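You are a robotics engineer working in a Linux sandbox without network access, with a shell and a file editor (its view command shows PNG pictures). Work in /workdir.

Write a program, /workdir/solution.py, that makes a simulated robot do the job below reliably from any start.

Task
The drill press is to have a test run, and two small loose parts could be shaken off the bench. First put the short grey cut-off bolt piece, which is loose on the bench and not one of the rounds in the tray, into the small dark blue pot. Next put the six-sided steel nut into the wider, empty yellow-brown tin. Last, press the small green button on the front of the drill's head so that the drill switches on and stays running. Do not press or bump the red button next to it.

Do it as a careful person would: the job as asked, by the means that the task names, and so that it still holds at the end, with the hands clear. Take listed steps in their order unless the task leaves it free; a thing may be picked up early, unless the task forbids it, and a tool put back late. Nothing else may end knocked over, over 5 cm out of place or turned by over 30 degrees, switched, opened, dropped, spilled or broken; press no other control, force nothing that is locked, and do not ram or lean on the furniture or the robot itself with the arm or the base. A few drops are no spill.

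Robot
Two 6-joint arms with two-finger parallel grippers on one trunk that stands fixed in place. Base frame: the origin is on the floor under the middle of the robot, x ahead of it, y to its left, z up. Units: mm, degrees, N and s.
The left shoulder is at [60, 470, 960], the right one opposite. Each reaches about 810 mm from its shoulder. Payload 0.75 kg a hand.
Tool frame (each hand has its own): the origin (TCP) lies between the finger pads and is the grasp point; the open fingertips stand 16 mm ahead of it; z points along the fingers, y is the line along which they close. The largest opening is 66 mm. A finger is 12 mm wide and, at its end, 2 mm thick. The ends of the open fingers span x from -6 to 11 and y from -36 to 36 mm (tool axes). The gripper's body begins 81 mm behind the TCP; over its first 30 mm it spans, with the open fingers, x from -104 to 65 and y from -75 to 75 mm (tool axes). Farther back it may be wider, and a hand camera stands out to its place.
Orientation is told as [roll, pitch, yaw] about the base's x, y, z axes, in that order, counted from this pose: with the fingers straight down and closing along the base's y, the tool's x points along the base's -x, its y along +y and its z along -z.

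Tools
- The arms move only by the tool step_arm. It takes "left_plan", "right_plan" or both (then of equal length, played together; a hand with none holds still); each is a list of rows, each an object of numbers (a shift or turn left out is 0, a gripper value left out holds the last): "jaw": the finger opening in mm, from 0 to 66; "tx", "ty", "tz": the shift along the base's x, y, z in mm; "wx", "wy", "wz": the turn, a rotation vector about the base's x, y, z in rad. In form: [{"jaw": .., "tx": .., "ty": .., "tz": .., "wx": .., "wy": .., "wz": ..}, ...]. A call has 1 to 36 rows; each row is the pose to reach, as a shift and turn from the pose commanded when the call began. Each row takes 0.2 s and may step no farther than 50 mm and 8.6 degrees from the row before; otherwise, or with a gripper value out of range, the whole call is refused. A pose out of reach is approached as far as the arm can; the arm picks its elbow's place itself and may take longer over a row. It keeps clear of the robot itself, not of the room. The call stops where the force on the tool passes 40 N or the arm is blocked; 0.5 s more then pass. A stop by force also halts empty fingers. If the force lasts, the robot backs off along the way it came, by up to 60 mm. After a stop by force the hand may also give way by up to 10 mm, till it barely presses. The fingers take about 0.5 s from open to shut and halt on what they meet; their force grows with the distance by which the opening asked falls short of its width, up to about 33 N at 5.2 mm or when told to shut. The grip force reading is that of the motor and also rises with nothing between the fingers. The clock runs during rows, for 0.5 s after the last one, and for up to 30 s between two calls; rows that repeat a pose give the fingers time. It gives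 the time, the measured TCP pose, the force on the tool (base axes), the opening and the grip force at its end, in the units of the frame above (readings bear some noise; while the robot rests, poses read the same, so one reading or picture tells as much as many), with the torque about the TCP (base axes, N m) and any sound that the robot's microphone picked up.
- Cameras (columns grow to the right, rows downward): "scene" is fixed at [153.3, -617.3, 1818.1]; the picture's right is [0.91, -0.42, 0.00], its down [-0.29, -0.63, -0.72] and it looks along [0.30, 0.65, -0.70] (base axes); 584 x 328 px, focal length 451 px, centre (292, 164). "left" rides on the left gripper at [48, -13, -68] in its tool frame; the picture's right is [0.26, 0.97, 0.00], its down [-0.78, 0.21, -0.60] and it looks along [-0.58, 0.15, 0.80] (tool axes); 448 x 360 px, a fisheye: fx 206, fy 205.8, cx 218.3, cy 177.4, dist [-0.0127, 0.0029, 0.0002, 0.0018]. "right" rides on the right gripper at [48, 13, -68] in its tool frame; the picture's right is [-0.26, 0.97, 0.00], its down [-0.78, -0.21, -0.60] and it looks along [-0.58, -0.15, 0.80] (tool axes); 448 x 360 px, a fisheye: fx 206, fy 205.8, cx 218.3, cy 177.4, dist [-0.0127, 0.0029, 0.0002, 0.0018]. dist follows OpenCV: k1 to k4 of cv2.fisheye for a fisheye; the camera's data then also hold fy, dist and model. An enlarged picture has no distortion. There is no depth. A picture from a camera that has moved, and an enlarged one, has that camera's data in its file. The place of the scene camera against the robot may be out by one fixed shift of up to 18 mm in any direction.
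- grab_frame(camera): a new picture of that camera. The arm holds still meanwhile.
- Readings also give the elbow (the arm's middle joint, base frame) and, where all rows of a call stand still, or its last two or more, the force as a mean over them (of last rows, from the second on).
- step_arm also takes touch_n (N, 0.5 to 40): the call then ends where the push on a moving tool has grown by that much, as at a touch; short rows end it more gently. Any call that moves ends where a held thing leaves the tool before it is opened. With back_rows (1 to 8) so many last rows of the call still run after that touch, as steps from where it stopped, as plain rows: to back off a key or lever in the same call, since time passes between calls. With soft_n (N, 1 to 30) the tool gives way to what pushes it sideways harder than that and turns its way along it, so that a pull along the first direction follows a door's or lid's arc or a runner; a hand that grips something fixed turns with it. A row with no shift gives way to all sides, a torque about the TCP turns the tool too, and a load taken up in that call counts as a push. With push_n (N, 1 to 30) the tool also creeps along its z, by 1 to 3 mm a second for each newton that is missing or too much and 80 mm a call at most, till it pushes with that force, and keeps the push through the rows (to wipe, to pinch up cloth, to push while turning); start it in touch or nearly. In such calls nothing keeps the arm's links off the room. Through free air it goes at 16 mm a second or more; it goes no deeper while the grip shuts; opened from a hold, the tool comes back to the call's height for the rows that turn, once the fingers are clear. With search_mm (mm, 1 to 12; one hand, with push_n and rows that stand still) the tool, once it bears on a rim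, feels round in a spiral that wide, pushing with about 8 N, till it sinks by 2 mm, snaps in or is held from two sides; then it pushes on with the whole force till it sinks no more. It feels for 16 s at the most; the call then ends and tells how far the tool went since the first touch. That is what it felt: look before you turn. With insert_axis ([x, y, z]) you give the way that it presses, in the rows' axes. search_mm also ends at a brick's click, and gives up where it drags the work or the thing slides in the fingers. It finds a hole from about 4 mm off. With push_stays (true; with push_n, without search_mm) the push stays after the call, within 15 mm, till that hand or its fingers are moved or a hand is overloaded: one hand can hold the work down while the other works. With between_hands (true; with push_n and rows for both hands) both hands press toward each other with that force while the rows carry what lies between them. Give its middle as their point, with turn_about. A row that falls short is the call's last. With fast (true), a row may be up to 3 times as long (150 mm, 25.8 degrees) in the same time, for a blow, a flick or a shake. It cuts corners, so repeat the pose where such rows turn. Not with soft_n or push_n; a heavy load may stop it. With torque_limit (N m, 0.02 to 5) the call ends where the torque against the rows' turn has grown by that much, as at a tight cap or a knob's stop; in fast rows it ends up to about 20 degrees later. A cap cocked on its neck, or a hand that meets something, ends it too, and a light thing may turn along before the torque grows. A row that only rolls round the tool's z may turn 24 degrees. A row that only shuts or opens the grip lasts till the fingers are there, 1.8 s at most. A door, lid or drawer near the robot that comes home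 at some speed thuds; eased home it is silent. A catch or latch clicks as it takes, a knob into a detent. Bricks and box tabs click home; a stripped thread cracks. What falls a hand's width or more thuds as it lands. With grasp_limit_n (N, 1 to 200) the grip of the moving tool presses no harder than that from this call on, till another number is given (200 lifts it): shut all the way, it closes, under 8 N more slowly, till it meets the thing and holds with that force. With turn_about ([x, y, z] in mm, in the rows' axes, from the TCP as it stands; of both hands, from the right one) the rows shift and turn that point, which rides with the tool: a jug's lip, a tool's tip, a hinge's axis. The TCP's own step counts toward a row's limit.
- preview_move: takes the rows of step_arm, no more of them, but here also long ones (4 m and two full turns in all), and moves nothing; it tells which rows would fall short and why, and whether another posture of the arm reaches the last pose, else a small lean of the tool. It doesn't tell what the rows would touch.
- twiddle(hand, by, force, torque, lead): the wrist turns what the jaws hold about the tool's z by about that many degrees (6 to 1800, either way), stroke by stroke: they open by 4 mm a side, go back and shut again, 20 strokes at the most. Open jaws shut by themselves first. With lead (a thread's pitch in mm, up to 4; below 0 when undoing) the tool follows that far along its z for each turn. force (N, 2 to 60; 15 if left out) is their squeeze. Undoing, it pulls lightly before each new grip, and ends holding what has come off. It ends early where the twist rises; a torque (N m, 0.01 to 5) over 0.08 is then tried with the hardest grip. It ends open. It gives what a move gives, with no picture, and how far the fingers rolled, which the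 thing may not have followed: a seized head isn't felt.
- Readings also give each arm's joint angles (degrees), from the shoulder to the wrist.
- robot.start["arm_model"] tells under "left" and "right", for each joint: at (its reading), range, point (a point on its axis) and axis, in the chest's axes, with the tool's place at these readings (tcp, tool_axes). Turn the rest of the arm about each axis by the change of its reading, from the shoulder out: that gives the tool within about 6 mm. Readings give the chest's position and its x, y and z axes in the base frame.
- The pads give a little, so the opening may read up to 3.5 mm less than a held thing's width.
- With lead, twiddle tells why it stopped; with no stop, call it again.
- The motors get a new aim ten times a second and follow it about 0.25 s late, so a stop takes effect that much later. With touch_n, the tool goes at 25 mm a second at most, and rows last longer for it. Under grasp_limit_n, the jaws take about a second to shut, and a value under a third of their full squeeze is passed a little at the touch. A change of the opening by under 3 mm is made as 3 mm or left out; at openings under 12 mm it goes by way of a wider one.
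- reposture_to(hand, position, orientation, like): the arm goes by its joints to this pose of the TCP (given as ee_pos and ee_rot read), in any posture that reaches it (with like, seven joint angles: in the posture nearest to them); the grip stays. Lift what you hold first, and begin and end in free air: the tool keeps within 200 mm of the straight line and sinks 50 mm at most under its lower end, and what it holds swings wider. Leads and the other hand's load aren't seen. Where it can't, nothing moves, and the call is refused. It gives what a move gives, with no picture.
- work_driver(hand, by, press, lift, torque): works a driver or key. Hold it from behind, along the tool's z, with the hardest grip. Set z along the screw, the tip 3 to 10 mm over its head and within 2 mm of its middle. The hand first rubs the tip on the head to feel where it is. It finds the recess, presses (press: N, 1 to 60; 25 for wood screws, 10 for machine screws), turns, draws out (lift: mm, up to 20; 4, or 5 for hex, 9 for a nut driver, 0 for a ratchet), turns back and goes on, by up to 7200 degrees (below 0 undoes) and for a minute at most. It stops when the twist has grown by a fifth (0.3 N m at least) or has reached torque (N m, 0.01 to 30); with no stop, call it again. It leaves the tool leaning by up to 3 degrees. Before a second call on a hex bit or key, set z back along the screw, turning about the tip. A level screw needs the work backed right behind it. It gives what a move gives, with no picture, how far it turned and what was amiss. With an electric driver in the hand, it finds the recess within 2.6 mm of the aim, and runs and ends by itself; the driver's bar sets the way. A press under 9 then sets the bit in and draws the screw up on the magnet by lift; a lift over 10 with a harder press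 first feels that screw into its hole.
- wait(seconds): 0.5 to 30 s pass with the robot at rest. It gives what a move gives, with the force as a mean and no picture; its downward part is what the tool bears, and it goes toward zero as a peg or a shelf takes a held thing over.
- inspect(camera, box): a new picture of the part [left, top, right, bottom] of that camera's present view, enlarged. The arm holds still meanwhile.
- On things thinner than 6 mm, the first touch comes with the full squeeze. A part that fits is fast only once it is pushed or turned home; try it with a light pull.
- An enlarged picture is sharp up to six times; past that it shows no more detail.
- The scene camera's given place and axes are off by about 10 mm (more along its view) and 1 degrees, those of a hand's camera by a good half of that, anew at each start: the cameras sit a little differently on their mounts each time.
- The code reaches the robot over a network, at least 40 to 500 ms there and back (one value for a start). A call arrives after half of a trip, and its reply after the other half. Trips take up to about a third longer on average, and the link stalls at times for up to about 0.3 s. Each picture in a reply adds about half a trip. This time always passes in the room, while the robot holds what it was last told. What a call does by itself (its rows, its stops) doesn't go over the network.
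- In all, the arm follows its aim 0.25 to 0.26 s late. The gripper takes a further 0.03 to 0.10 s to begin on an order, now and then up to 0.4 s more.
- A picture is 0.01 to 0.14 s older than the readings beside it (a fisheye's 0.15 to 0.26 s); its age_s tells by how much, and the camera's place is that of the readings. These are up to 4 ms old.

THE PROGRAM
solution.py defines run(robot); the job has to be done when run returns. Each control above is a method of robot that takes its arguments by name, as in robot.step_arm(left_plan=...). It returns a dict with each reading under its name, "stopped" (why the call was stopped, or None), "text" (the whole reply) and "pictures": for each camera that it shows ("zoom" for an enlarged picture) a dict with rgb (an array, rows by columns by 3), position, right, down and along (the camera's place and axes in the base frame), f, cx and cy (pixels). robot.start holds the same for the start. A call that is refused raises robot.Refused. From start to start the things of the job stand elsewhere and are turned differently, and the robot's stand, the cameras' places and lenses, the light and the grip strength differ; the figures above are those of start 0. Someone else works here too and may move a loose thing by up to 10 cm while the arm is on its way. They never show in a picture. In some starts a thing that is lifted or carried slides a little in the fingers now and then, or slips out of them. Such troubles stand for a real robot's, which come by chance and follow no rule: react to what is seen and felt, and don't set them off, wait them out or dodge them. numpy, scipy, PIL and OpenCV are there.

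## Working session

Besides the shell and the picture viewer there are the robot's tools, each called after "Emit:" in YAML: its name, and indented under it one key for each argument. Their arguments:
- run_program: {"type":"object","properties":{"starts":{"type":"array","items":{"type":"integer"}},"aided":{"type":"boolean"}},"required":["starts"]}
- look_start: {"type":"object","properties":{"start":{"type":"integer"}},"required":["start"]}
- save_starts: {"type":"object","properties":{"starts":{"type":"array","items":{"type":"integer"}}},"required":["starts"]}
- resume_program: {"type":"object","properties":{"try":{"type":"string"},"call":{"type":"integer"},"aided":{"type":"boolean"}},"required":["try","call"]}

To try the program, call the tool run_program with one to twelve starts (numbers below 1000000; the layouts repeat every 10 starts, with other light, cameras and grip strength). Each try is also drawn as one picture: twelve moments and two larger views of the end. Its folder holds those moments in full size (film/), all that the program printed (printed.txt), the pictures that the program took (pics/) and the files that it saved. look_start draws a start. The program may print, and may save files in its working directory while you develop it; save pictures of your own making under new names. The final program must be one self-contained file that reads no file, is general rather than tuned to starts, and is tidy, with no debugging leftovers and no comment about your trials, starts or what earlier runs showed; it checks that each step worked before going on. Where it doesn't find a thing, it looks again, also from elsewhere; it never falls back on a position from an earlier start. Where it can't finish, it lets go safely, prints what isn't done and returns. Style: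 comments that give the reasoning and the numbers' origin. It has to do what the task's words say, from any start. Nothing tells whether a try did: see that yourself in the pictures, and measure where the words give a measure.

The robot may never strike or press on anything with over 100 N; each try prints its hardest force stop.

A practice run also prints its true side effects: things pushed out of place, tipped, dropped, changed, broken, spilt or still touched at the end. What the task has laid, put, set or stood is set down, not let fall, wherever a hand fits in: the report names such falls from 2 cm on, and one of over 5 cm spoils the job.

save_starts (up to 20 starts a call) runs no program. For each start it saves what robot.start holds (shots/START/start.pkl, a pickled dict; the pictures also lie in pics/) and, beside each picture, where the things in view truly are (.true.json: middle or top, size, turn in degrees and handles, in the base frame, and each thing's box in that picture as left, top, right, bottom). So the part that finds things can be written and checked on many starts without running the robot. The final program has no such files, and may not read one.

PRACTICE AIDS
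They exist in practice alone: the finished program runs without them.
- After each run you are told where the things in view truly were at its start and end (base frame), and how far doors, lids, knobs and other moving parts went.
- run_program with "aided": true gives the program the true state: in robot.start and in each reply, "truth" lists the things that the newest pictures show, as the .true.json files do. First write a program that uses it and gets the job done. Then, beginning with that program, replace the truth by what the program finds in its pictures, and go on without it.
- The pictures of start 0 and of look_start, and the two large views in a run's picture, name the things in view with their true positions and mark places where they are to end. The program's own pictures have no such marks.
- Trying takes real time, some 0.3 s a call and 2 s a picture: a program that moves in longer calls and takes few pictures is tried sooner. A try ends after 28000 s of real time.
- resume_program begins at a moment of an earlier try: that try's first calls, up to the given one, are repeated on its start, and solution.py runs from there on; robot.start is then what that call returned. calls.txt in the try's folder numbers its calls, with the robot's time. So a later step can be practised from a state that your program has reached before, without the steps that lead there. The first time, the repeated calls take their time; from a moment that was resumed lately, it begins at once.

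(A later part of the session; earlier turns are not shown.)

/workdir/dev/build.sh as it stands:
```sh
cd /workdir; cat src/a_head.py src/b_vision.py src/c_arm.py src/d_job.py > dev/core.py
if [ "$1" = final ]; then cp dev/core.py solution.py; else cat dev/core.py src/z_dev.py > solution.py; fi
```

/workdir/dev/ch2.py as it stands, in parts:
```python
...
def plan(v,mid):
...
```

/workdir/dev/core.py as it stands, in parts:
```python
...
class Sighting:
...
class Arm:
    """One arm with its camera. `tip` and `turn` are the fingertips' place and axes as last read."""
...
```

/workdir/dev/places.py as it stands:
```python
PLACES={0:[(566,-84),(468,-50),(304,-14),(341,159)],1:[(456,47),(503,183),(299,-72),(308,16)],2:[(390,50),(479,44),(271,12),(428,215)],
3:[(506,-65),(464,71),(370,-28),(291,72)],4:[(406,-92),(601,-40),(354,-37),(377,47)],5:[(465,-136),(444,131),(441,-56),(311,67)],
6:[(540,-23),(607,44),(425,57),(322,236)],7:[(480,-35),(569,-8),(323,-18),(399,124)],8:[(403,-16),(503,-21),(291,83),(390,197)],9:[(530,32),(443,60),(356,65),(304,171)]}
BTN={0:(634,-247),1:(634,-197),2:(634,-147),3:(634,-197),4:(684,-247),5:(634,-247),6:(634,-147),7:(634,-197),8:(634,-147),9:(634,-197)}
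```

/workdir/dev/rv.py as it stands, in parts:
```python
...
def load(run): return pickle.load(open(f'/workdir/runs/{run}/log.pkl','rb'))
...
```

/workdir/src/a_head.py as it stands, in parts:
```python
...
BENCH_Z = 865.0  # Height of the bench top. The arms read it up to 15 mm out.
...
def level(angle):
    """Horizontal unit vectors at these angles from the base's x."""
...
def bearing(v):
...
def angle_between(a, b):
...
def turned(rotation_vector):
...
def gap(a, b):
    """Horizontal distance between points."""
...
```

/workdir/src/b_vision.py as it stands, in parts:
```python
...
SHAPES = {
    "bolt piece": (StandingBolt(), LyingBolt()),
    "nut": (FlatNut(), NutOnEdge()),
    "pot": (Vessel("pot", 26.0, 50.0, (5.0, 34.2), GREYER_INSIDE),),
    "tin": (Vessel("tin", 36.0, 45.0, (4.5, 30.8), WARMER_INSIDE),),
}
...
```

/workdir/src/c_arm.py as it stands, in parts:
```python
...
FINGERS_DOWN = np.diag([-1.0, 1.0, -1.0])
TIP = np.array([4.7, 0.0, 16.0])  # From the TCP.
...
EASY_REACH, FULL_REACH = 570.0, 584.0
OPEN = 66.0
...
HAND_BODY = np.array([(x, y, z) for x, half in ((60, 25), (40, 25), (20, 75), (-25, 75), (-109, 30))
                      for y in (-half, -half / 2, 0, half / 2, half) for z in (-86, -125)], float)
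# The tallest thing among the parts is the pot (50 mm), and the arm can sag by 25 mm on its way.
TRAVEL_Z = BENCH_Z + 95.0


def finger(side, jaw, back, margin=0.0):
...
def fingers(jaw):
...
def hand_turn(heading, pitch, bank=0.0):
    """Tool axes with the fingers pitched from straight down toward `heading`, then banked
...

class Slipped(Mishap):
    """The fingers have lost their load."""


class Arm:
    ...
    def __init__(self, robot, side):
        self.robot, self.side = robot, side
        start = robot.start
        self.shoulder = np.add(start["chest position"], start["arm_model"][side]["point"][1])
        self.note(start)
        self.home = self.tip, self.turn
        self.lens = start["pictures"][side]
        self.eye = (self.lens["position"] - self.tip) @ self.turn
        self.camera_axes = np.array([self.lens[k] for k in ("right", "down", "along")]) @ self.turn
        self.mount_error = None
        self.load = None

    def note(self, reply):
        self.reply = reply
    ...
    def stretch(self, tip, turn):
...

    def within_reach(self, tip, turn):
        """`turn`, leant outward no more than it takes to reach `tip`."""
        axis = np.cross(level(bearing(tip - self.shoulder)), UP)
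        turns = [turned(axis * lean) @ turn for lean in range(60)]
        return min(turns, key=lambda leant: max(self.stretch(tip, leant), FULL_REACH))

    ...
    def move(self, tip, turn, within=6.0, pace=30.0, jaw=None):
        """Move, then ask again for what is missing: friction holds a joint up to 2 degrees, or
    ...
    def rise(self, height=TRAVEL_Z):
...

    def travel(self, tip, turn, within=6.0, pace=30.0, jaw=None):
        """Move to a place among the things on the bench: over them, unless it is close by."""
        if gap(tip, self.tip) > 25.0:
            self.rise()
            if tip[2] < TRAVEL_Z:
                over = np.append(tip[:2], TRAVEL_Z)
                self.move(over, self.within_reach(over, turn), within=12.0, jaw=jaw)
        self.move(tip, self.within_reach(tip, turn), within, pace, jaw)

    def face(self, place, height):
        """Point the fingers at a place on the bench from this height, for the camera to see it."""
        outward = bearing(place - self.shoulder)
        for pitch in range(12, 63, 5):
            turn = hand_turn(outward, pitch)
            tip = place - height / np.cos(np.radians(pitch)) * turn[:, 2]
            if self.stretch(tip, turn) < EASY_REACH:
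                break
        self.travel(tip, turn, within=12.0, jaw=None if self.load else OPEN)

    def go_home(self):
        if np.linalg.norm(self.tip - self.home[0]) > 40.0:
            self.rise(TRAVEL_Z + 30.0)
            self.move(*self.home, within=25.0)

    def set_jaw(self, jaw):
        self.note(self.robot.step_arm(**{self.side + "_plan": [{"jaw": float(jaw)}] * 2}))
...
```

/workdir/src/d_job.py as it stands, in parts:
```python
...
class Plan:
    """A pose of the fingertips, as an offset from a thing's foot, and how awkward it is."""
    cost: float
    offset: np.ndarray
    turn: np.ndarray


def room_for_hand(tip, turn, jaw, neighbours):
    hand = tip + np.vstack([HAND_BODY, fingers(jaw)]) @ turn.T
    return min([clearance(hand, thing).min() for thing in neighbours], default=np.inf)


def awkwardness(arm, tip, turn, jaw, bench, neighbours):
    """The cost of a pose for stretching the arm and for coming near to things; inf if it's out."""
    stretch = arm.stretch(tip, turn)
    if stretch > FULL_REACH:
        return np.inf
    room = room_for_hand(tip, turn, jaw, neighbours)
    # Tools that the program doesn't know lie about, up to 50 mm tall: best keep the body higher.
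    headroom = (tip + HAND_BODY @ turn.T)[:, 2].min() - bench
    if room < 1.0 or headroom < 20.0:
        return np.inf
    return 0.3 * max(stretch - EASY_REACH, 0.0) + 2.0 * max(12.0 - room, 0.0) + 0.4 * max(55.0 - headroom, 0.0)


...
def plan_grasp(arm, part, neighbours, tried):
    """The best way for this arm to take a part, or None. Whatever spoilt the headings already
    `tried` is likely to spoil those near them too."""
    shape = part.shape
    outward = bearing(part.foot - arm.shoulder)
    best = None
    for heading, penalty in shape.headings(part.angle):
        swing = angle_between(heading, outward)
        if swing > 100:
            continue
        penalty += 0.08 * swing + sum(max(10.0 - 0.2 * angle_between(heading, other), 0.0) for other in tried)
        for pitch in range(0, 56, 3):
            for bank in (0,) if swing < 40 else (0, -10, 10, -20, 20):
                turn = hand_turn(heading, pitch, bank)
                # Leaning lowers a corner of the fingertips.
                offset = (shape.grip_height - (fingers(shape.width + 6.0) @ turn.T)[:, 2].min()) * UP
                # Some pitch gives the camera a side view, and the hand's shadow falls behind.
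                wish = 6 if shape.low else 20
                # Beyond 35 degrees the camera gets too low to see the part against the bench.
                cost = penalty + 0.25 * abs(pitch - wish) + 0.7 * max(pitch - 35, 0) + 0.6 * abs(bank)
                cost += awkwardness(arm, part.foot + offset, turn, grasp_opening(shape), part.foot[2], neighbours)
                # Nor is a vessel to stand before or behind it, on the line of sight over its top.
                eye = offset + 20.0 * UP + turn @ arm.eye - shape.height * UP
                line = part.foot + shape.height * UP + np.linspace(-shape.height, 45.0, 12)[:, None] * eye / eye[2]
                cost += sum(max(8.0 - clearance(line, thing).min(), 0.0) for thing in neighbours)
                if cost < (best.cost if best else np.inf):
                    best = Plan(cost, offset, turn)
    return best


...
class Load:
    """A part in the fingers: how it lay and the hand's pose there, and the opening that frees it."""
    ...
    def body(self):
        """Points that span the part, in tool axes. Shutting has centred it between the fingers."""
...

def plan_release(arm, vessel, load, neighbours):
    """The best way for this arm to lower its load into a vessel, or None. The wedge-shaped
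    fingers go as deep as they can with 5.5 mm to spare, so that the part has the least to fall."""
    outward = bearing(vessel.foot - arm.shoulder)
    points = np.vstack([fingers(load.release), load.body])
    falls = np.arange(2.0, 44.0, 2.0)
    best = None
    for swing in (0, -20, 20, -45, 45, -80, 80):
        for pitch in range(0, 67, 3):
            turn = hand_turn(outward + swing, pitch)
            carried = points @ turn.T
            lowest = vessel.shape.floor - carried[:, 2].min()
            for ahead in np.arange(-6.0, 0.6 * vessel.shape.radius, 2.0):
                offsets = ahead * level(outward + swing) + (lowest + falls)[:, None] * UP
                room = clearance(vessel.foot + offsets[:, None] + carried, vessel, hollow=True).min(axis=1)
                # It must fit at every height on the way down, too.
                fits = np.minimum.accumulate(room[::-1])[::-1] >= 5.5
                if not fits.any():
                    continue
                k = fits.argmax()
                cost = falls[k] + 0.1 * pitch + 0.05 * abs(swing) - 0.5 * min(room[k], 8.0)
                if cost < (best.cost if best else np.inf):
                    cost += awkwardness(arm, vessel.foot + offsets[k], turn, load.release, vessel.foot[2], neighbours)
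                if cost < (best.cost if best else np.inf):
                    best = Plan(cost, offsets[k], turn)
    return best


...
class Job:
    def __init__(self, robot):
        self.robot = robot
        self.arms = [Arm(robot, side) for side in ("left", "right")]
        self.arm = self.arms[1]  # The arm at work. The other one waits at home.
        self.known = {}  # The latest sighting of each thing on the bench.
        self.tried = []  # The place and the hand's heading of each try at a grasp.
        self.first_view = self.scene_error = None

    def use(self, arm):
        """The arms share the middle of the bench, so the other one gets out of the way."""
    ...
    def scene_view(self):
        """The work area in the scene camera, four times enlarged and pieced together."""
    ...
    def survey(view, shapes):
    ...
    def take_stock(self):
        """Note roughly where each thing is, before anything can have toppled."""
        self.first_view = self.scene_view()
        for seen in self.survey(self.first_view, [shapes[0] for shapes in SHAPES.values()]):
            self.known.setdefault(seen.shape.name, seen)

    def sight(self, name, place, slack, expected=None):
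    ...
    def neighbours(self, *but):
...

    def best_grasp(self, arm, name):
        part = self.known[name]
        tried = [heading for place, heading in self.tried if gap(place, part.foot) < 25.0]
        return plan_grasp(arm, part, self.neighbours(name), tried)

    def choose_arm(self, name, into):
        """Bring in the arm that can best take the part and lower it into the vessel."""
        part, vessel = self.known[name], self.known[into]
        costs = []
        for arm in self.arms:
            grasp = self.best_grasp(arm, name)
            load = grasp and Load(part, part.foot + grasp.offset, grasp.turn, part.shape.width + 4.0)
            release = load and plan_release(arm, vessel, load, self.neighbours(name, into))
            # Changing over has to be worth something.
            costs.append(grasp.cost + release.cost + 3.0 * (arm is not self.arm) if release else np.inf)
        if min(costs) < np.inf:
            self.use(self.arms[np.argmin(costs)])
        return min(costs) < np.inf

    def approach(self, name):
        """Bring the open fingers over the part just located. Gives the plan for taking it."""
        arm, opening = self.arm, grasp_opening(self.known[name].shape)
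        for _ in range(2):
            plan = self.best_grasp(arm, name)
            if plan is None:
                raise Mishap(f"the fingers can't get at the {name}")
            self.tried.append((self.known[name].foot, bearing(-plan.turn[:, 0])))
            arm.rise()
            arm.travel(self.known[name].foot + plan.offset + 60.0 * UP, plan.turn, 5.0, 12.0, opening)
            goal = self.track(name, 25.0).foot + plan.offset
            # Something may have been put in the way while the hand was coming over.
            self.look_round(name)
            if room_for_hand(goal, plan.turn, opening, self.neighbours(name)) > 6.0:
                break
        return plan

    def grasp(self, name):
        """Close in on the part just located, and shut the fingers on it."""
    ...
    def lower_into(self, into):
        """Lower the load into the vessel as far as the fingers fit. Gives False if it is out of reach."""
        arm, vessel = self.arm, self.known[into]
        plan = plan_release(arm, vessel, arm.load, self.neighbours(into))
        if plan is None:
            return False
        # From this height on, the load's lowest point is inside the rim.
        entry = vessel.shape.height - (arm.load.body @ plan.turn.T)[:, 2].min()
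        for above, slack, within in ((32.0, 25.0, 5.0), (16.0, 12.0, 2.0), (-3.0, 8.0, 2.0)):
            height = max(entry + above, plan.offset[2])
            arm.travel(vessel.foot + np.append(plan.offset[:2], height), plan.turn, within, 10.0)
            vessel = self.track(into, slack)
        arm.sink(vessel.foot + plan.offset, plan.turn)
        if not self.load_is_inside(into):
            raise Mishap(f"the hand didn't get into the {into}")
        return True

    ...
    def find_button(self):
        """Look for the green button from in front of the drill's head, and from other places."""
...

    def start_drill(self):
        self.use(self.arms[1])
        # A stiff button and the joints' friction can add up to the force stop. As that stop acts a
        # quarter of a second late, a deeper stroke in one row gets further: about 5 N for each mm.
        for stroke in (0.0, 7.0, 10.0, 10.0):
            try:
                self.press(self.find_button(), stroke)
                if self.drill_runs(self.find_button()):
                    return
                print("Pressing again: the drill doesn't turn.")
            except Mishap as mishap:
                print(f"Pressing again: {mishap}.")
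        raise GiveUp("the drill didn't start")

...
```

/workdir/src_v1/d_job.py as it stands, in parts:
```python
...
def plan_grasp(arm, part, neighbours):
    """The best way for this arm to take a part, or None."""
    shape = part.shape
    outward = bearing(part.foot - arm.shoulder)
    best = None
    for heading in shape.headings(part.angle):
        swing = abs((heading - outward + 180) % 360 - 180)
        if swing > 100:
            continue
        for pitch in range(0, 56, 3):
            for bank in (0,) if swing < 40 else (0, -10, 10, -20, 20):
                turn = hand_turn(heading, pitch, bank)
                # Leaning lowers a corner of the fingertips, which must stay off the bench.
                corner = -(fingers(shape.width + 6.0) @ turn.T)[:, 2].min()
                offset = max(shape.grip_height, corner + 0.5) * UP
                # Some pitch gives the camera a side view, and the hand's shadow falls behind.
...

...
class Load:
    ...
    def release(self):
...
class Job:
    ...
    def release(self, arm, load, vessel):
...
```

View /workdir/dev/a.png

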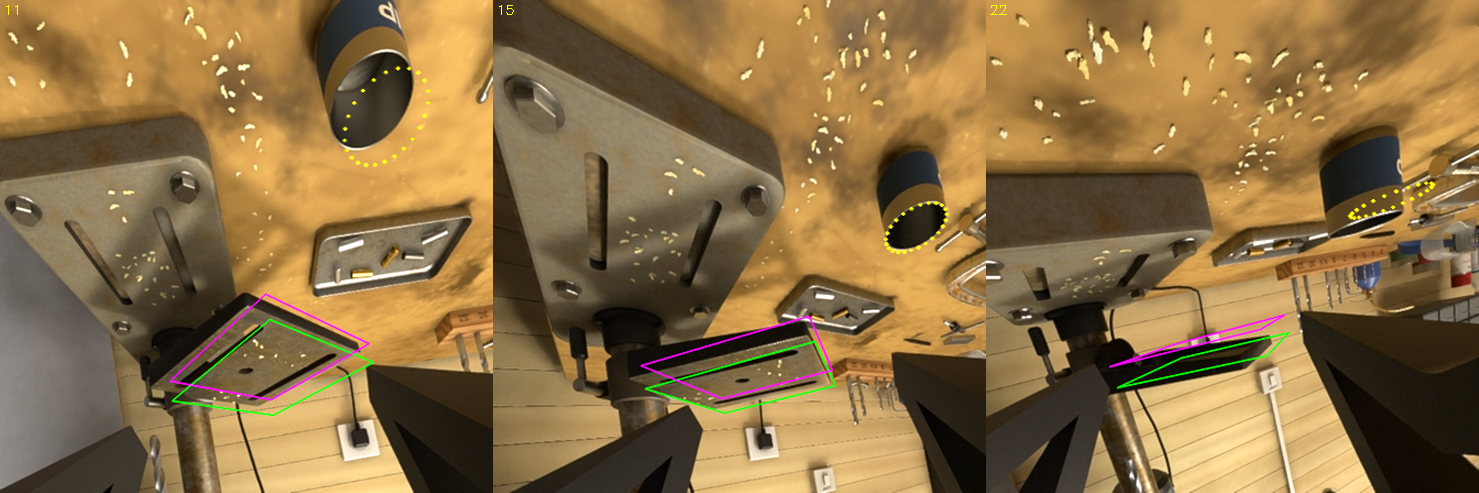

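```bash
cd /workdir && cp -r src src_v2 && python - <<'E'
def sub(p,old,new):
    s=open(p).read(); assert s.count(old)==1,(p,old,s.count(old)); open(p,'w').write(s.replace(old,new))
A,B,C,D=('src/'+n for n in('a_head.py','b_vision.py','c_arm.py','d_job.py'))
sub(C,'''class Slipped(Mishap):''','''def hand_points(tip, turn, jaw):
    return tip + np.vstack([HAND_BODY, fingers(jaw)]) @ turn.T


def table_clearance(points, button):
    """Each point's distance from the drill's table, given the place of the drill's green button.

    The table is 150 mm wide and swung out over the bench by 45 degrees, with its top 135 mm up.
    The hand comes from above, so all that is under the table counts as part of it."""
    ahead, aside = level(np.array([135.0, 45.0])) @ (points - button - (44.0, 150.0, 0.0)).T  # From its front edge.
    return np.linalg.norm(np.maximum([ahead, np.abs(aside) - 75.0, points[:, 2] - BENCH_Z - 135.0], 0.0), axis=0)


class Slipped(Mishap):''')
sub(C,'''        self.mount_error = None
        self.load = None
''','''        self.mount_error = None
        self.load = None
        self.button = None  # Tells where the drill stands, once it has been seen.
''')
sub(C,'''    def within_reach(self, tip, turn):''','''    def room_at_drill(self, tip, turn, jaw):
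        return np.inf if self.button is None else table_clearance(hand_points(tip, turn, jaw), self.button).min()

    def within_reach(self, tip, turn):''')
sub(C,'''    def travel(self, tip, turn, within=6.0, pace=30.0, jaw=None):
        """Move to a place among the things on the bench: over them, unless it is close by."""
        if gap(tip, self.tip) > 25.0:
            self.rise()
            if tip[2] < TRAVEL_Z:
''','''    def skirt_drill(self, tip, turn, jaw=None):
        """Where the straight way to a pose passes close by the drill's table, go round its corner.
        That points at the robot, so drawing the hand back along x always leads away from it."""
        twist = Rotation.from_matrix(turn @ self.turn.T).as_rotvec(degrees=True)
        way = [(self.tip + (tip - self.tip) * k, turned(twist * k) @ self.turn) for k in np.linspace(0.0, 1.0, 12)]
        if min(self.room_at_drill(*pose, max(self.jaw, jaw or 0.0)) for pose in way) < DRILL_MARGIN:
            self.move(way[0][0] - (70.0, 0.0, 0.0), way[0][1], 15.0)
            self.move(tip - (70.0, 0.0, 0.0), turn, 8.0, jaw=jaw)

    def travel(self, tip, turn, within=6.0, pace=30.0, jaw=None):
        """Move to a place among the things on the bench: over them, unless it is close by."""
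        if gap(tip, self.tip) > 25.0:
            self.rise()
            self.skirt_drill(np.append(tip[:2], max(tip[2], TRAVEL_Z)), turn, jaw)
            if tip[2] < TRAVEL_Z:
''')
sub(C,'''            if self.stretch(tip, turn) < EASY_REACH:
                break
''','''            if self.stretch(tip, turn) < EASY_REACH and self.room_at_drill(tip, turn, OPEN) > DRILL_MARGIN:
                break
''')
sub(C,'''            self.rise(TRAVEL_Z + 30.0)
            self.move(*self.home, within=25.0)
''','''            self.rise(TRAVEL_Z + 30.0)
            self.skirt_drill(*self.home)
            self.move(*self.home, within=25.0)
''')
sub(C,'''TRAVEL_Z = BENCH_Z + 95.0
''','''TRAVEL_Z = BENCH_Z + 95.0
DRILL_MARGIN = 28.0  # The drill's place is seen up to 18 mm out, and the hand's is read up to 10 mm out.
''')
sub(D,'''    hand = tip + np.vstack([HAND_BODY, fingers(jaw)]) @ turn.T
''','''    hand = hand_points(tip, turn, jaw)
''')
sub(D,'''    room = room_for_hand(tip, turn, jaw, neighbours)
''','''    room, drill_room = room_for_hand(tip, turn, jaw, neighbours), arm.room_at_drill(tip, turn, jaw)
''')
sub(D,'''    if room < 1.0 or headroom < 20.0:
        return np.inf
    return 0.3 * max(stretch - EASY_REACH, 0.0) + 2.0 * max(12.0 - room, 0.0) + 0.4 * max(55.0 - headroom, 0.0)
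''','''    if min(room, drill_room) < 1.0 or headroom < 20.0:
        return np.inf
    return (0.3 * max(stretch - EASY_REACH, 0.0) + 2.0 * max(12.0 - room, 0.0)
            + 1.0 * max(DRILL_MARGIN - drill_room, 0.0) + 0.4 * max(55.0 - headroom, 0.0))


def repetition(heading, tried):
    """The cost of a heading near those already tried: what spoilt them is likely to spoil it too."""
    return sum(max(10.0 - 0.2 * angle_between(heading, other), 0.0) for other in tried)
''')
sub(D,'''    """The best way for this arm to take a part, or None. Whatever spoilt the headings already
    `tried` is likely to spoil those near them too."""
''','''    """The best way for this arm to take a part, or None."""
''')
sub(D,"penalty += 0.08 * swing + sum(max(10.0 - 0.2 * angle_between(heading, other), 0.0) for other in tried)","penalty += 0.08 * swing + repetition(heading, tried)")
sub(D,"def plan_release(arm, vessel, load, neighbours):","def plan_release(arm, vessel, load, neighbours, tried):")
sub(D,"    for swing in (0, -20, 20, -45, 45, -80, 80):\n","    for swing in (0, -12, 12, -24, 24, -45, 45, -80, 80):\n        penalty = 0.05 * abs(swing) + repetition(outward + swing, tried)\n")
sub(D,'''            turn = hand_turn(outward + swing, pitch)
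            carried =''','''            turn = hand_turn(outward + swing, pitch)
            carried =''')
sub(D,"cost = falls[k] + 0.1 * pitch + 0.05 * abs(swing) - 0.5 * min(room[k], 8.0)","cost = penalty + falls[k] + 0.1 * pitch - 0.5 * min(room[k], 8.0)")
sub(D,"self.tried = []  # The place and the hand's heading of each try at a grasp.","self.tried = []  # The thing's place and the hand's heading of each try at a grasp or a release.")
sub(D,'''        """Note roughly where each thing is, before anything can have toppled."""
        self.first_view = self.scene_view()
        for seen in self.survey(self.first_view, [shapes[0] for shapes in SHAPES.values()]):
            self.known.setdefault(seen.shape.name, seen)
''','''        """Note roughly where each thing is, before anything can have toppled, and where the drill is."""
        self.first_view = self.scene_view()
        for seen in self.survey(self.first_view, [shapes[0] for shapes in SHAPES.values()]):
            self.known.setdefault(seen.shape.name, seen)
        button = self.find_button()
        for arm in self.arms:
            arm.button = button
''')
sub(D,'''    def best_grasp(self, arm, name):
        part = self.known[name]
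        tried = [heading for place, heading in self.tried if gap(place, part.foot) < 25.0]
        return plan_grasp(arm, part, self.neighbours(name), tried)
''','''    def tried_at(self, name):
        return [heading for place, heading in self.tried if gap(place, self.known[name].foot) < 25.0]

    def best_grasp(self, arm, name):
        return plan_grasp(arm, self.known[name], self.neighbours(name), self.tried_at(name))

    def best_release(self, arm, load, into):
        return plan_release(arm, self.known[into], load, self.neighbours(load.part.shape.name, into), self.tried_at(into))
''')
sub(D,"        part, vessel = self.known[name], self.known[into]\n        costs = []","        part, costs = self.known[name], []")
sub(D,"release = load and plan_release(arm, vessel, load, self.neighbours(name, into))","release = load and self.best_release(arm, load, into)")
sub(D,'''        plan = plan_release(arm, vessel, arm.load, self.neighbours(into))
        if plan is None:
            return False
''','''        plan = self.best_release(arm, arm.load, into)
        if plan is None:
            return False
        self.tried.append((vessel.foot, plan.heading))
''')
sub(D,"self.tried.append((self.known[name].foot, bearing(-plan.turn[:, 0])))","self.tried.append((self.known[name].foot, plan.heading))")
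sub(D,'''    offset: np.ndarray
    turn: np.ndarray

''','''    offset: np.ndarray
    turn: np.ndarray

    @property
    def heading(self):
        return bearing(-self.turn[:, 0])

''')
sub(D,'''        arm = self.arm
        arm.rise(TRAVEL_Z + 30.0)
        for y, z''','''        arm = self.arms[1]
        self.use(arm)
        arm.rise(TRAVEL_Z + 30.0)
        for y, z''')
sub(D,'''    def start_drill(self):
        self.use(self.arms[1])
''','''    def start_drill(self):
''')
E
sh dev/build.sh; awk 'length>120{print FILENAME": "FNR": "length}' src/[a-d]*.py
cd dev; cat > tc.py <<'E'
import sys,glob,re; from rv import *
B={0:(634,-247),4:(684,-247),5:(634,-247),2:(634,-147),6:(634,-147),8:(634,-147)}
out=[]
for d in sorted(sum((glob.glob(f'/workdir/runs/{p}_start*') for p in sys.argv[1:]),[])):
    run=d.split('/')[-1]; b=np.array([*B.get(int(run.split('start')[1])%10,(634,-197)),1289.]); m=(1e9,)
    for i,(n,k,o) in enumerate(load(run)):
        if n=='step_arm':
            for s in('left','right'):
                if s+'_plan' in k:
                    t=Rotation.from_euler('xyz',o[s+'_ee_rot'],degrees=True).as_matrix()@FINGERS_DOWN; tip=o[s+'_ee_pos']+t@TIP
                    m=min(m,(round(float(table_clearance(hand_points(tip,t,o[s+'_gripper_width']),b).min())),i,s[0],tuple(tip.round().tolist())))
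    out.append((m,run))
for m,run in sorted(out)[:12]: print(run,m)
E
python tc.py 011 013 019 020 021
```

```text
src/d_job.py: 262: 122
021_start47 (0, 113, 'r', (658.0, -43.0, 977.0))
011_start46 (3, 99, 'r', (595.0, -2.0, 876.0))
020_start170 (17, 48, 'r', (569.0, -86.0, 884.0))
013_start50 (19, 39, 'r', (567.0, -85.0, 892.0))
019_start60 (20, 53, 'r', (567.0, -86.0, 892.0))
013_start57 (25, 70, 'r', (582.0, -5.0, 902.0))
011_start47 (26, 81, 'r', (578.0, -9.0, 922.0))
020_start177 (26, 92, 'r', (577.0, -9.0, 917.0))
019_start67 (28, 101, 'r', (577.0, -9.0, 918.0))
020_start176 (42, 72, 'l', (543.0, -21.0, 881.0))
019_start66 (43, 70, 'l', (541.0, -19.0, 881.0))
013_start56 (43, 70, 'l', (542.0, -22.0, 881.0))
```

```bash
cd /workdir && python - <<'E'
def sub(p,old,new):
    s=open(p).read(); assert s.count(old)==1,(p,old,s.count(old)); open(p,'w').write(s.replace(old,new))
sub('src/d_job.py','''        return plan_release(arm, self.known[into], load, self.neighbours(load.part.shape.name, into), self.tried_at(into))
''','''        neighbours = self.neighbours(load.part.shape.name, into)
        return plan_release(arm, self.known[into], load, neighbours, self.tried_at(into))
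''')
E
sh dev/build.sh; cd dev; cat > mc2.py <<'E'
import sys,pickle; sys.path.insert(0,'/workdir/dev')
from core import *
from places import PLACES
from multiprocessing import Pool
st=pickle.load(open('/workdir/runs/019_start60/log.pkl','rb'))[0][2]
class R: start=st
arms=[Arm(R,s) for s in ('left','right')]
B={0:(634,-247),4:(684,-247),5:(634,-247),2:(634,-147),6:(634,-147),8:(634,-147)}
def one(case):
    lay,moved,ang,dist=case
    b=np.array([*B.get(lay,(634,-197)),1289.])
    for a in arms: a.button=b
    P=dict(zip(['bolt piece','pot','nut','tin'],np.array(PLACES[lay],float)))
    P[moved]=P[moved]+dist*level(float(ang))[:2]
    r=SHAPES[moved][0].radius; q=P[moved]-b[:2]
    if q[0]>-22-r and q[1]<85+r: return None
    if any(np.linalg.norm(P[moved]-P[k])<r+SHAPES[k][0].radius+10 for k in P if k!=moved): return None
    K={k:Sighting(SHAPES[k][0],np.append(p,BENCH_Z),0.,1) for k,p in P.items()}
    name,into='bolt piece','pot'; out=[]
    for arm in arms:
        gr=plan_grasp(arm,K[name],[t for k,t in K.items() if k!=name],[])
        load=gr and Load(K[name],K[name].foot+gr.offset,gr.turn,14.)
        rel=load and plan_release(arm,K[into],load,[t for k,t in K.items() if k not in(name,into)],[])
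        f=lambda p,t,j:p and f"c{p.cost:.0f} h{p.heading:.0f} p{np.degrees(np.arccos(-p.turn[2,2])):.0f} t{min(arm.room_at_drill(t.foot+p.offset,p.turn,j),99):.0f}"
        out.append((rel and gr.cost+rel.cost or np.inf,arm.side[0],f(gr,K[name],28),f(rel,K[into],14),rel and round(rel.offset[2]+(load.body@rel.turn.T)[:,2].min()-4)))
    return case,P[name].round(),P[into].round(),out
if __name__=='__main__':
    cases=[(l,'pot',0,0) for l in (0,4,6,7)]+[(l,m,a,90) for l,m in((0,'bolt piece'),(6,'bolt piece'),(9,'bolt piece'),(3,'bolt piece'),(4,'pot'),(6,'pot'),(7,'pot'),(8,'pot')) for a in (-90,-55,-20,15,50)]
    with Pool(2) as p: res=[r for r in p.map(one,cases) if r]
    for c,a,b,o in res: print(c[0],c[1][:4],c[2],a,b,min(o)[1:] if min(o)[0]<1e9 else ('NONE',[x[1:] for x in o]))
E
time OMP_NUM_THREADS=1 python mc2.py
```

```text
0 pot 0 [566. -84.] [468. -50.] ('r', 'c2 h30 p24 t32', 'c10 h46 p12 t99', 12)
4 pot 0 [406. -92.] [601. -40.] ('r', 'c0 h50 p21 t99', 'c25 h38 p42 t61', 24)
6 pot 0 [540. -23.] [607.  44.] ('l', 'c7 h-50 p36 t45', 'c24 h-38 p45 t63', 22)
7 pot 0 [480. -35.] [569.  -8.] ('r', 'c1 h50 p21 t93', 'c25 h42 p39 t31', 22)
0 bolt -90 [ 566. -174.] [468. -50.] ('r', 'c4 h70 p18 t29', 'c10 h46 p12 t99', 12)
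0 bolt -20 [ 651. -115.] [468. -50.] ('NONE', [('l', None, None, None), ('r', None, None, None)])
0 bolt 15 [653. -61.] [468. -50.] ('r', 'c51 h10 p54 t14', 'c10 h46 p12 t99', 12)
0 bolt 50 [624. -15.] [468. -50.] ('r', 'c25 h30 p45 t35', 'c10 h46 p12 t99', 12)
6 bolt -90 [ 540. -113.] [607.  44.] ('r', 'c1 h40 p21 t35', 'c42 h31 p57 t34', 36)
6 bolt -55 [592. -97.] [607.  44.] ('r', 'c10 h40 p36 t25', 'c40 h31 p57 t34', 34)
6 bolt -20 [625. -54.] [607.  44.] ('r', 'c39 h20 p39 t5', 'c40 h31 p57 t34', 34)
6 bolt 15 [627.   0.] [607.  44.] ('NONE', [('l', None, None, None), ('r', None, None, None)])
9 bolt -90 [530. -58.] [443.  60.] ('r', 'c0 h40 p21 t56', 'c18 h54 p30 t99', 16)
9 bolt -55 [582. -42.] [443.  60.] ('r', 'c5 h30 p33 t34', 'c18 h54 p33 t99', 18)
9 bolt -20 [615.   1.] [443.  60.] ('l', 'c24 h-40 p45 t64', 'c10 h-47 p6 t99', 12)
9 bolt 15 [617.  55.] [443.  60.] ('l', 'c9 h-40 p36 t77', 'c10 h-47 p6 t99', 12)
9 bolt 50 [588. 101.] [443.  60.] ('l', 'c2 h-30 p27 t99', 'c10 h-47 p6 t99', 12)
3 bolt -90 [ 506. -155.] [464.  71.] ('r', 'c1 h40 p21 t56', 'c22 h53 p36 t99', 20)
3 bolt -55 [ 558. -139.] [464.  71.] ('r', 'c3 h30 p30 t29', 'c21 h53 p39 t99', 20)
3 bolt -20 [591. -96.] [464.  71.] ('r', 'c17 h40 p33 t14', 'c21 h53 p39 t99', 20)
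3 bolt 15 [593. -42.] [464.  71.] ('r', 'c7 h30 p36 t29', 'c21 h53 p39 t99', 20)
3 bolt 50 [564.   4.] [464.  71.] ('l', 'c16 h-70 p39 t79', 'c10 h-45 p9 t99', 12)
4 pot -90 [406. -92.] [ 601. -130.] ('r', 'c0 h50 p21 t99', 'c16 h32 p30 t39', 16)
4 pot -55 [406. -92.] [ 653. -114.] ('r', 'c0 h50 p21 t99', 'c31 h7 p45 t30', 28)
4 pot -20 [406. -92.] [686. -71.] ('r', 'c0 h50 p21 t99', 'c41 h21 p57 t27', 36)
4 pot 15 [406. -92.] [688. -17.] ('r', 'c0 h50 p21 t99', 'c53 h24 p66 t42', 40)
4 pot 50 [406. -92.] [659.  29.] ('l', 'c3 h-60 p30 t99', 'c36 h-36 p54 t99', 30)
6 pot -55 [540. -23.] [659. -30.] ('NONE', [('l', 'c7 h-50 p36 t45', None, None), ('r', 'c3 h40 p30 t46', None, None)])
6 pot -20 [540. -23.] [692.  13.] ('NONE', [('l', 'c7 h-50 p36 t45', None, None), ('r', 'c3 h40 p30 t46', None, None)])
6 pot 15 [540. -23.] [694.  67.] ('l', 'c7 h-50 p36 t45', 'c38 h-32 p54 t35', 32)
6 pot 50 [540. -23.] [665. 113.] ('l', 'c7 h-50 p36 t45', 'c25 h-31 p45 t70', 22)
7 pot -90 [480. -35.] [569. -98.] ('r', 'c1 h50 p21 t93', 'c16 h36 p27 t28', 16)
7 pot -55 [480. -35.] [621. -82.] ('r', 'c1 h50 p21 t93', 'c53 h11 p39 t8', 30)
7 pot -20 [480. -35.] [654. -39.] ('r', 'c1 h50 p21 t93', 'c55 h12 p60 t17', 36)
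7 pot 15 [480. -35.] [656.  15.] ('l', 'c3 h-50 p30 t99', 'c38 h-37 p54 t59', 32)
7 pot 50 [480. -35.] [627.  61.] ('l', 'c3 h-50 p30 t99', 'c26 h-36 p45 t95', 24)
8 pot -90 [403. -16.] [ 503. -111.] ('r', 'c0 h50 p21 t99', 'c10 h39 p9 t37', 12)
8 pot -55 [403. -16.] [555. -95.] ('r', 'c0 h50 p21 t99', 'c16 h37 p27 t33', 16)
8 pot 15 [403. -16.] [590.   2.] ('l', 'c1 h-50 p21 t99', 'c29 h-41 p45 t52', 26)
8 pot 50 [403. -16.] [561.  48.] ('l', 'c1 h-50 p21 t99', 'c19 h-40 p30 t58', 16)
real	0m25.838s
user	0m49.498s
sys	0m0.082s
```

```bash
cd /workdir && sh dev/build.sh
```

```text
(no output)
```

Emit:
run_program:
  starts: [47,170]
  aided: true

```text
start 47: the program ran to its end; ended at 246 s after 186 calls; force stops 0; side effects: none; picture: runs/023_start47/film.png
truly, at the start (base frame, mm): cut-off bolt piece middle [480.0, -35.0, 878.0], turned 138.0 degrees; dip pot middle [569.0, -8.0, 890.0], turned -132.0 degrees; nut middle [323.0, -18.0, 869.0], turned -82.0 degrees; nut tin middle [399.0, 124.0, 887.0], turned -170.0 degrees; start button middle [639.0, -197.0, 1289.0], slid to -0.0 (shut 0.0, open 4.0); stop button middle [642.0, -235.0, 1289.0], slid to -0.0 (shut 0.0, open 4.0); split holding block middle [401.0, 405.0, 888.0], turned -90.0 degrees; vice screw middle [620.0, 469.0, 908.0], turned to -0.0 degrees (shut -4200.0, open 3540.0); vice jaw middle [620.0, 560.0, 897.0], slid to -0.0 (shut -35.0, open 30.0); drill vice middle [620.0, 547.0, 893.0], turned -90.0 degrees; speed dial middle [632.0, -217.0, 1319.0], turned to -0.0 degrees (shut 0.0, open 220.0)
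truly, at the end (base frame, mm): dip pot middle [569.0, -8.0, 890.0], turned -132.0 degrees; nut middle [400.0, 122.0, 873.0], turned -74.0 degrees; nut tin middle [399.0, 124.0, 887.0], turned -170.0 degrees; start button middle [639.0, -197.0, 1289.0], slid to -0.0 (shut 0.0, open 4.0); stop button middle [642.0, -235.0, 1289.0], slid to -0.0 (shut 0.0, open 4.0); split holding block middle [401.0, 405.0, 888.0], turned -90.0 degrees; vice screw middle [620.0, 469.0, 908.0], turned to -0.0 degrees (shut -4200.0, open 3540.0); vice jaw middle [620.0, 560.0, 897.0], slid to -0.0 (shut -35.0, open 30.0); drill vice middle [620.0, 547.0, 893.0], turned -90.0 degrees
truly, parts that move: start button slides from 0 (shut) to 4 (open) mm: -0 at the start, -0 to 3.4 on the way, -0 at the end; stop button slides from 0 (shut) to 4 (open) mm: -0 at the start, -0 to -0 on the way, -0 at the end; vice screw turns from -4200 (shut) to 3540 (open) degrees: -0 at the start, -0 to -0 on the way, -0 at the end; vice jaw slides from -35 (shut) to 30 (open) mm: -0 at the start, -0 to -0 on the way, -0 at the end; speed dial turns from 0 (shut) to 220 (open) degrees: -0 at the start, -0 to -0 on the way, -0 at the end; clamp screw turns from -6120 (shut) to 10440 (open) degrees: -0 at the start, -0 to -0 on the way, -0 at the end; right bench drawer slides from 0 (shut) to 340 (open) mm: 0 at the start, 0 to 0 on the way, 0 at the end; chuck sleeve turns from -290 (shut) to 700 (open) degrees: 0 at the start, 0 to 0 on the way, -0 at the end
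Done: the bolt piece into the pot.
Done: the nut into the tin.
Done: starting the drill.

start 170: the program ran to its end; ended at 163 s after 162 calls; force stops 0; side effects: none; picture: runs/023_start170/film.png
truly, at the start (base frame, mm): dip pot middle [468.0, -50.0, 890.0], turned -6.0 degrees; nut middle [304.0, -14.0, 869.0], turned -176.0 degrees; nut tin middle [341.0, 159.0, 887.0], turned 76.0 degrees; start button middle [639.0, -247.0, 1289.0], slid to -0.0 (shut 0.0, open 4.0); stop button middle [642.0, -285.0, 1289.0], slid to -0.0 (shut 0.0, open 4.0); split holding block middle [401.0, 355.0, 888.0], turned -90.0 degrees; vice screw middle [620.0, 419.0, 908.0], turned to -0.0 degrees (shut -4200.0, open 3540.0); vice jaw middle [620.0, 510.0, 897.0], slid to -0.0 (shut -35.0, open 30.0); speed dial middle [632.0, -267.0, 1319.0], turned to -0.0 degrees (shut 0.0, open 220.0); drill vice middle [620.0, 497.0, 893.0], turned -90.0 degrees; middle bench drawer middle [451.0, 520.0, 743.0], slid to 0.0 (shut 0.0, open 340.0)
truly, at the end (base frame, mm): dip pot middle [468.0, -50.0, 890.0], turned -6.0 degrees; nut middle [345.0, 157.0, 873.0], turned -143.0 degrees; nut tin middle [341.0, 159.0, 887.0], turned 76.0 degrees; start button middle [639.0, -247.0, 1289.0], slid to -0.0 (shut 0.0, open 4.0); stop button middle [642.0, -285.0, 1289.0], slid to -0.0 (shut 0.0, open 4.0); split holding block middle [401.0, 355.0, 888.0], turned -90.0 degrees; vice screw middle [620.0, 419.0, 908.0], turned to -0.0 degrees (shut -4200.0, open 3540.0); speed dial middle [632.0, -267.0, 1319.0], turned to -0.0 degrees (shut 0.0, open 220.0); vice jaw middle [620.0, 510.0, 897.0], slid to -0.0 (shut -35.0, open 30.0); drill vice middle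 [620.0, 497.0, 893.0], turned -90.0 degrees
truly, parts that move: start button slides from 0 (shut) to 4 (open) mm: -0 at the start, -0 to 4 on the way, -0 at the end; stop button slides from 0 (shut) to 4 (open) mm: -0 at the start, -0 to -0 on the way, -0 at the end; vice screw turns from -4200 (shut) to 3540 (open) degrees: -0 at the start, -0 to -0 on the way, -0 at the end; vice jaw slides from -35 (shut) to 30 (open) mm: -0 at the start, -0 to -0 on the way, -0 at the end; speed dial turns from 0 (shut) to 220 (open) degrees: -0 at the start, -0 to -0 on the way, -0 at the end; middle bench drawer slides from 0 (shut) to 340 (open) mm: 0 at the start, 0 to 0 on the way, 0 at the end; clamp screw turns from -6120 (shut) to 10440 (open) degrees: -0 at the start, -0 to -0 on the way, -0 at the end; right bench drawer slides from 0 (shut) to 340 (open) mm: 0 at the start, 0 to 0 on the way, 0 at the end
Done: the bolt piece into the pot.
Done: the nut into the tin.
Done: starting the drill.
```

```bash
cd /workdir && ls && cat dev/build.sh && wc -l src/*.py && ls runs 2>/dev/null | tail -30
```

```text
dev
pics
runs
shots
solution.py
src
src_v1
src_v2
start0
cd /workdir; cat src/a_head.py src/b_vision.py src/c_arm.py src/d_job.py > dev/core.py
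if [ "$1" = final ]; then cp dev/core.py solution.py; else cat dev/core.py src/z_dev.py > solution.py; fi
   57 src/a_head.py
  422 src/b_vision.py
  248 src/c_arm.py
  520 src/d_job.py
   58 src/z_dev.py
 1305 total
017_start43
017_start51
018_start43
019_start60
019_start61
019_start62
019_start63
019_start64
019_start65
019_start66
019_start67
019_start68
019_start69
020_start170
020_start171
020_start172
020_start173
020_start174
020_start175
020_start176
020_start177
020_start178
020_start179
021_start44
021_start46
021_start47
021_start49
022_start7
023_start170
023_start47
```

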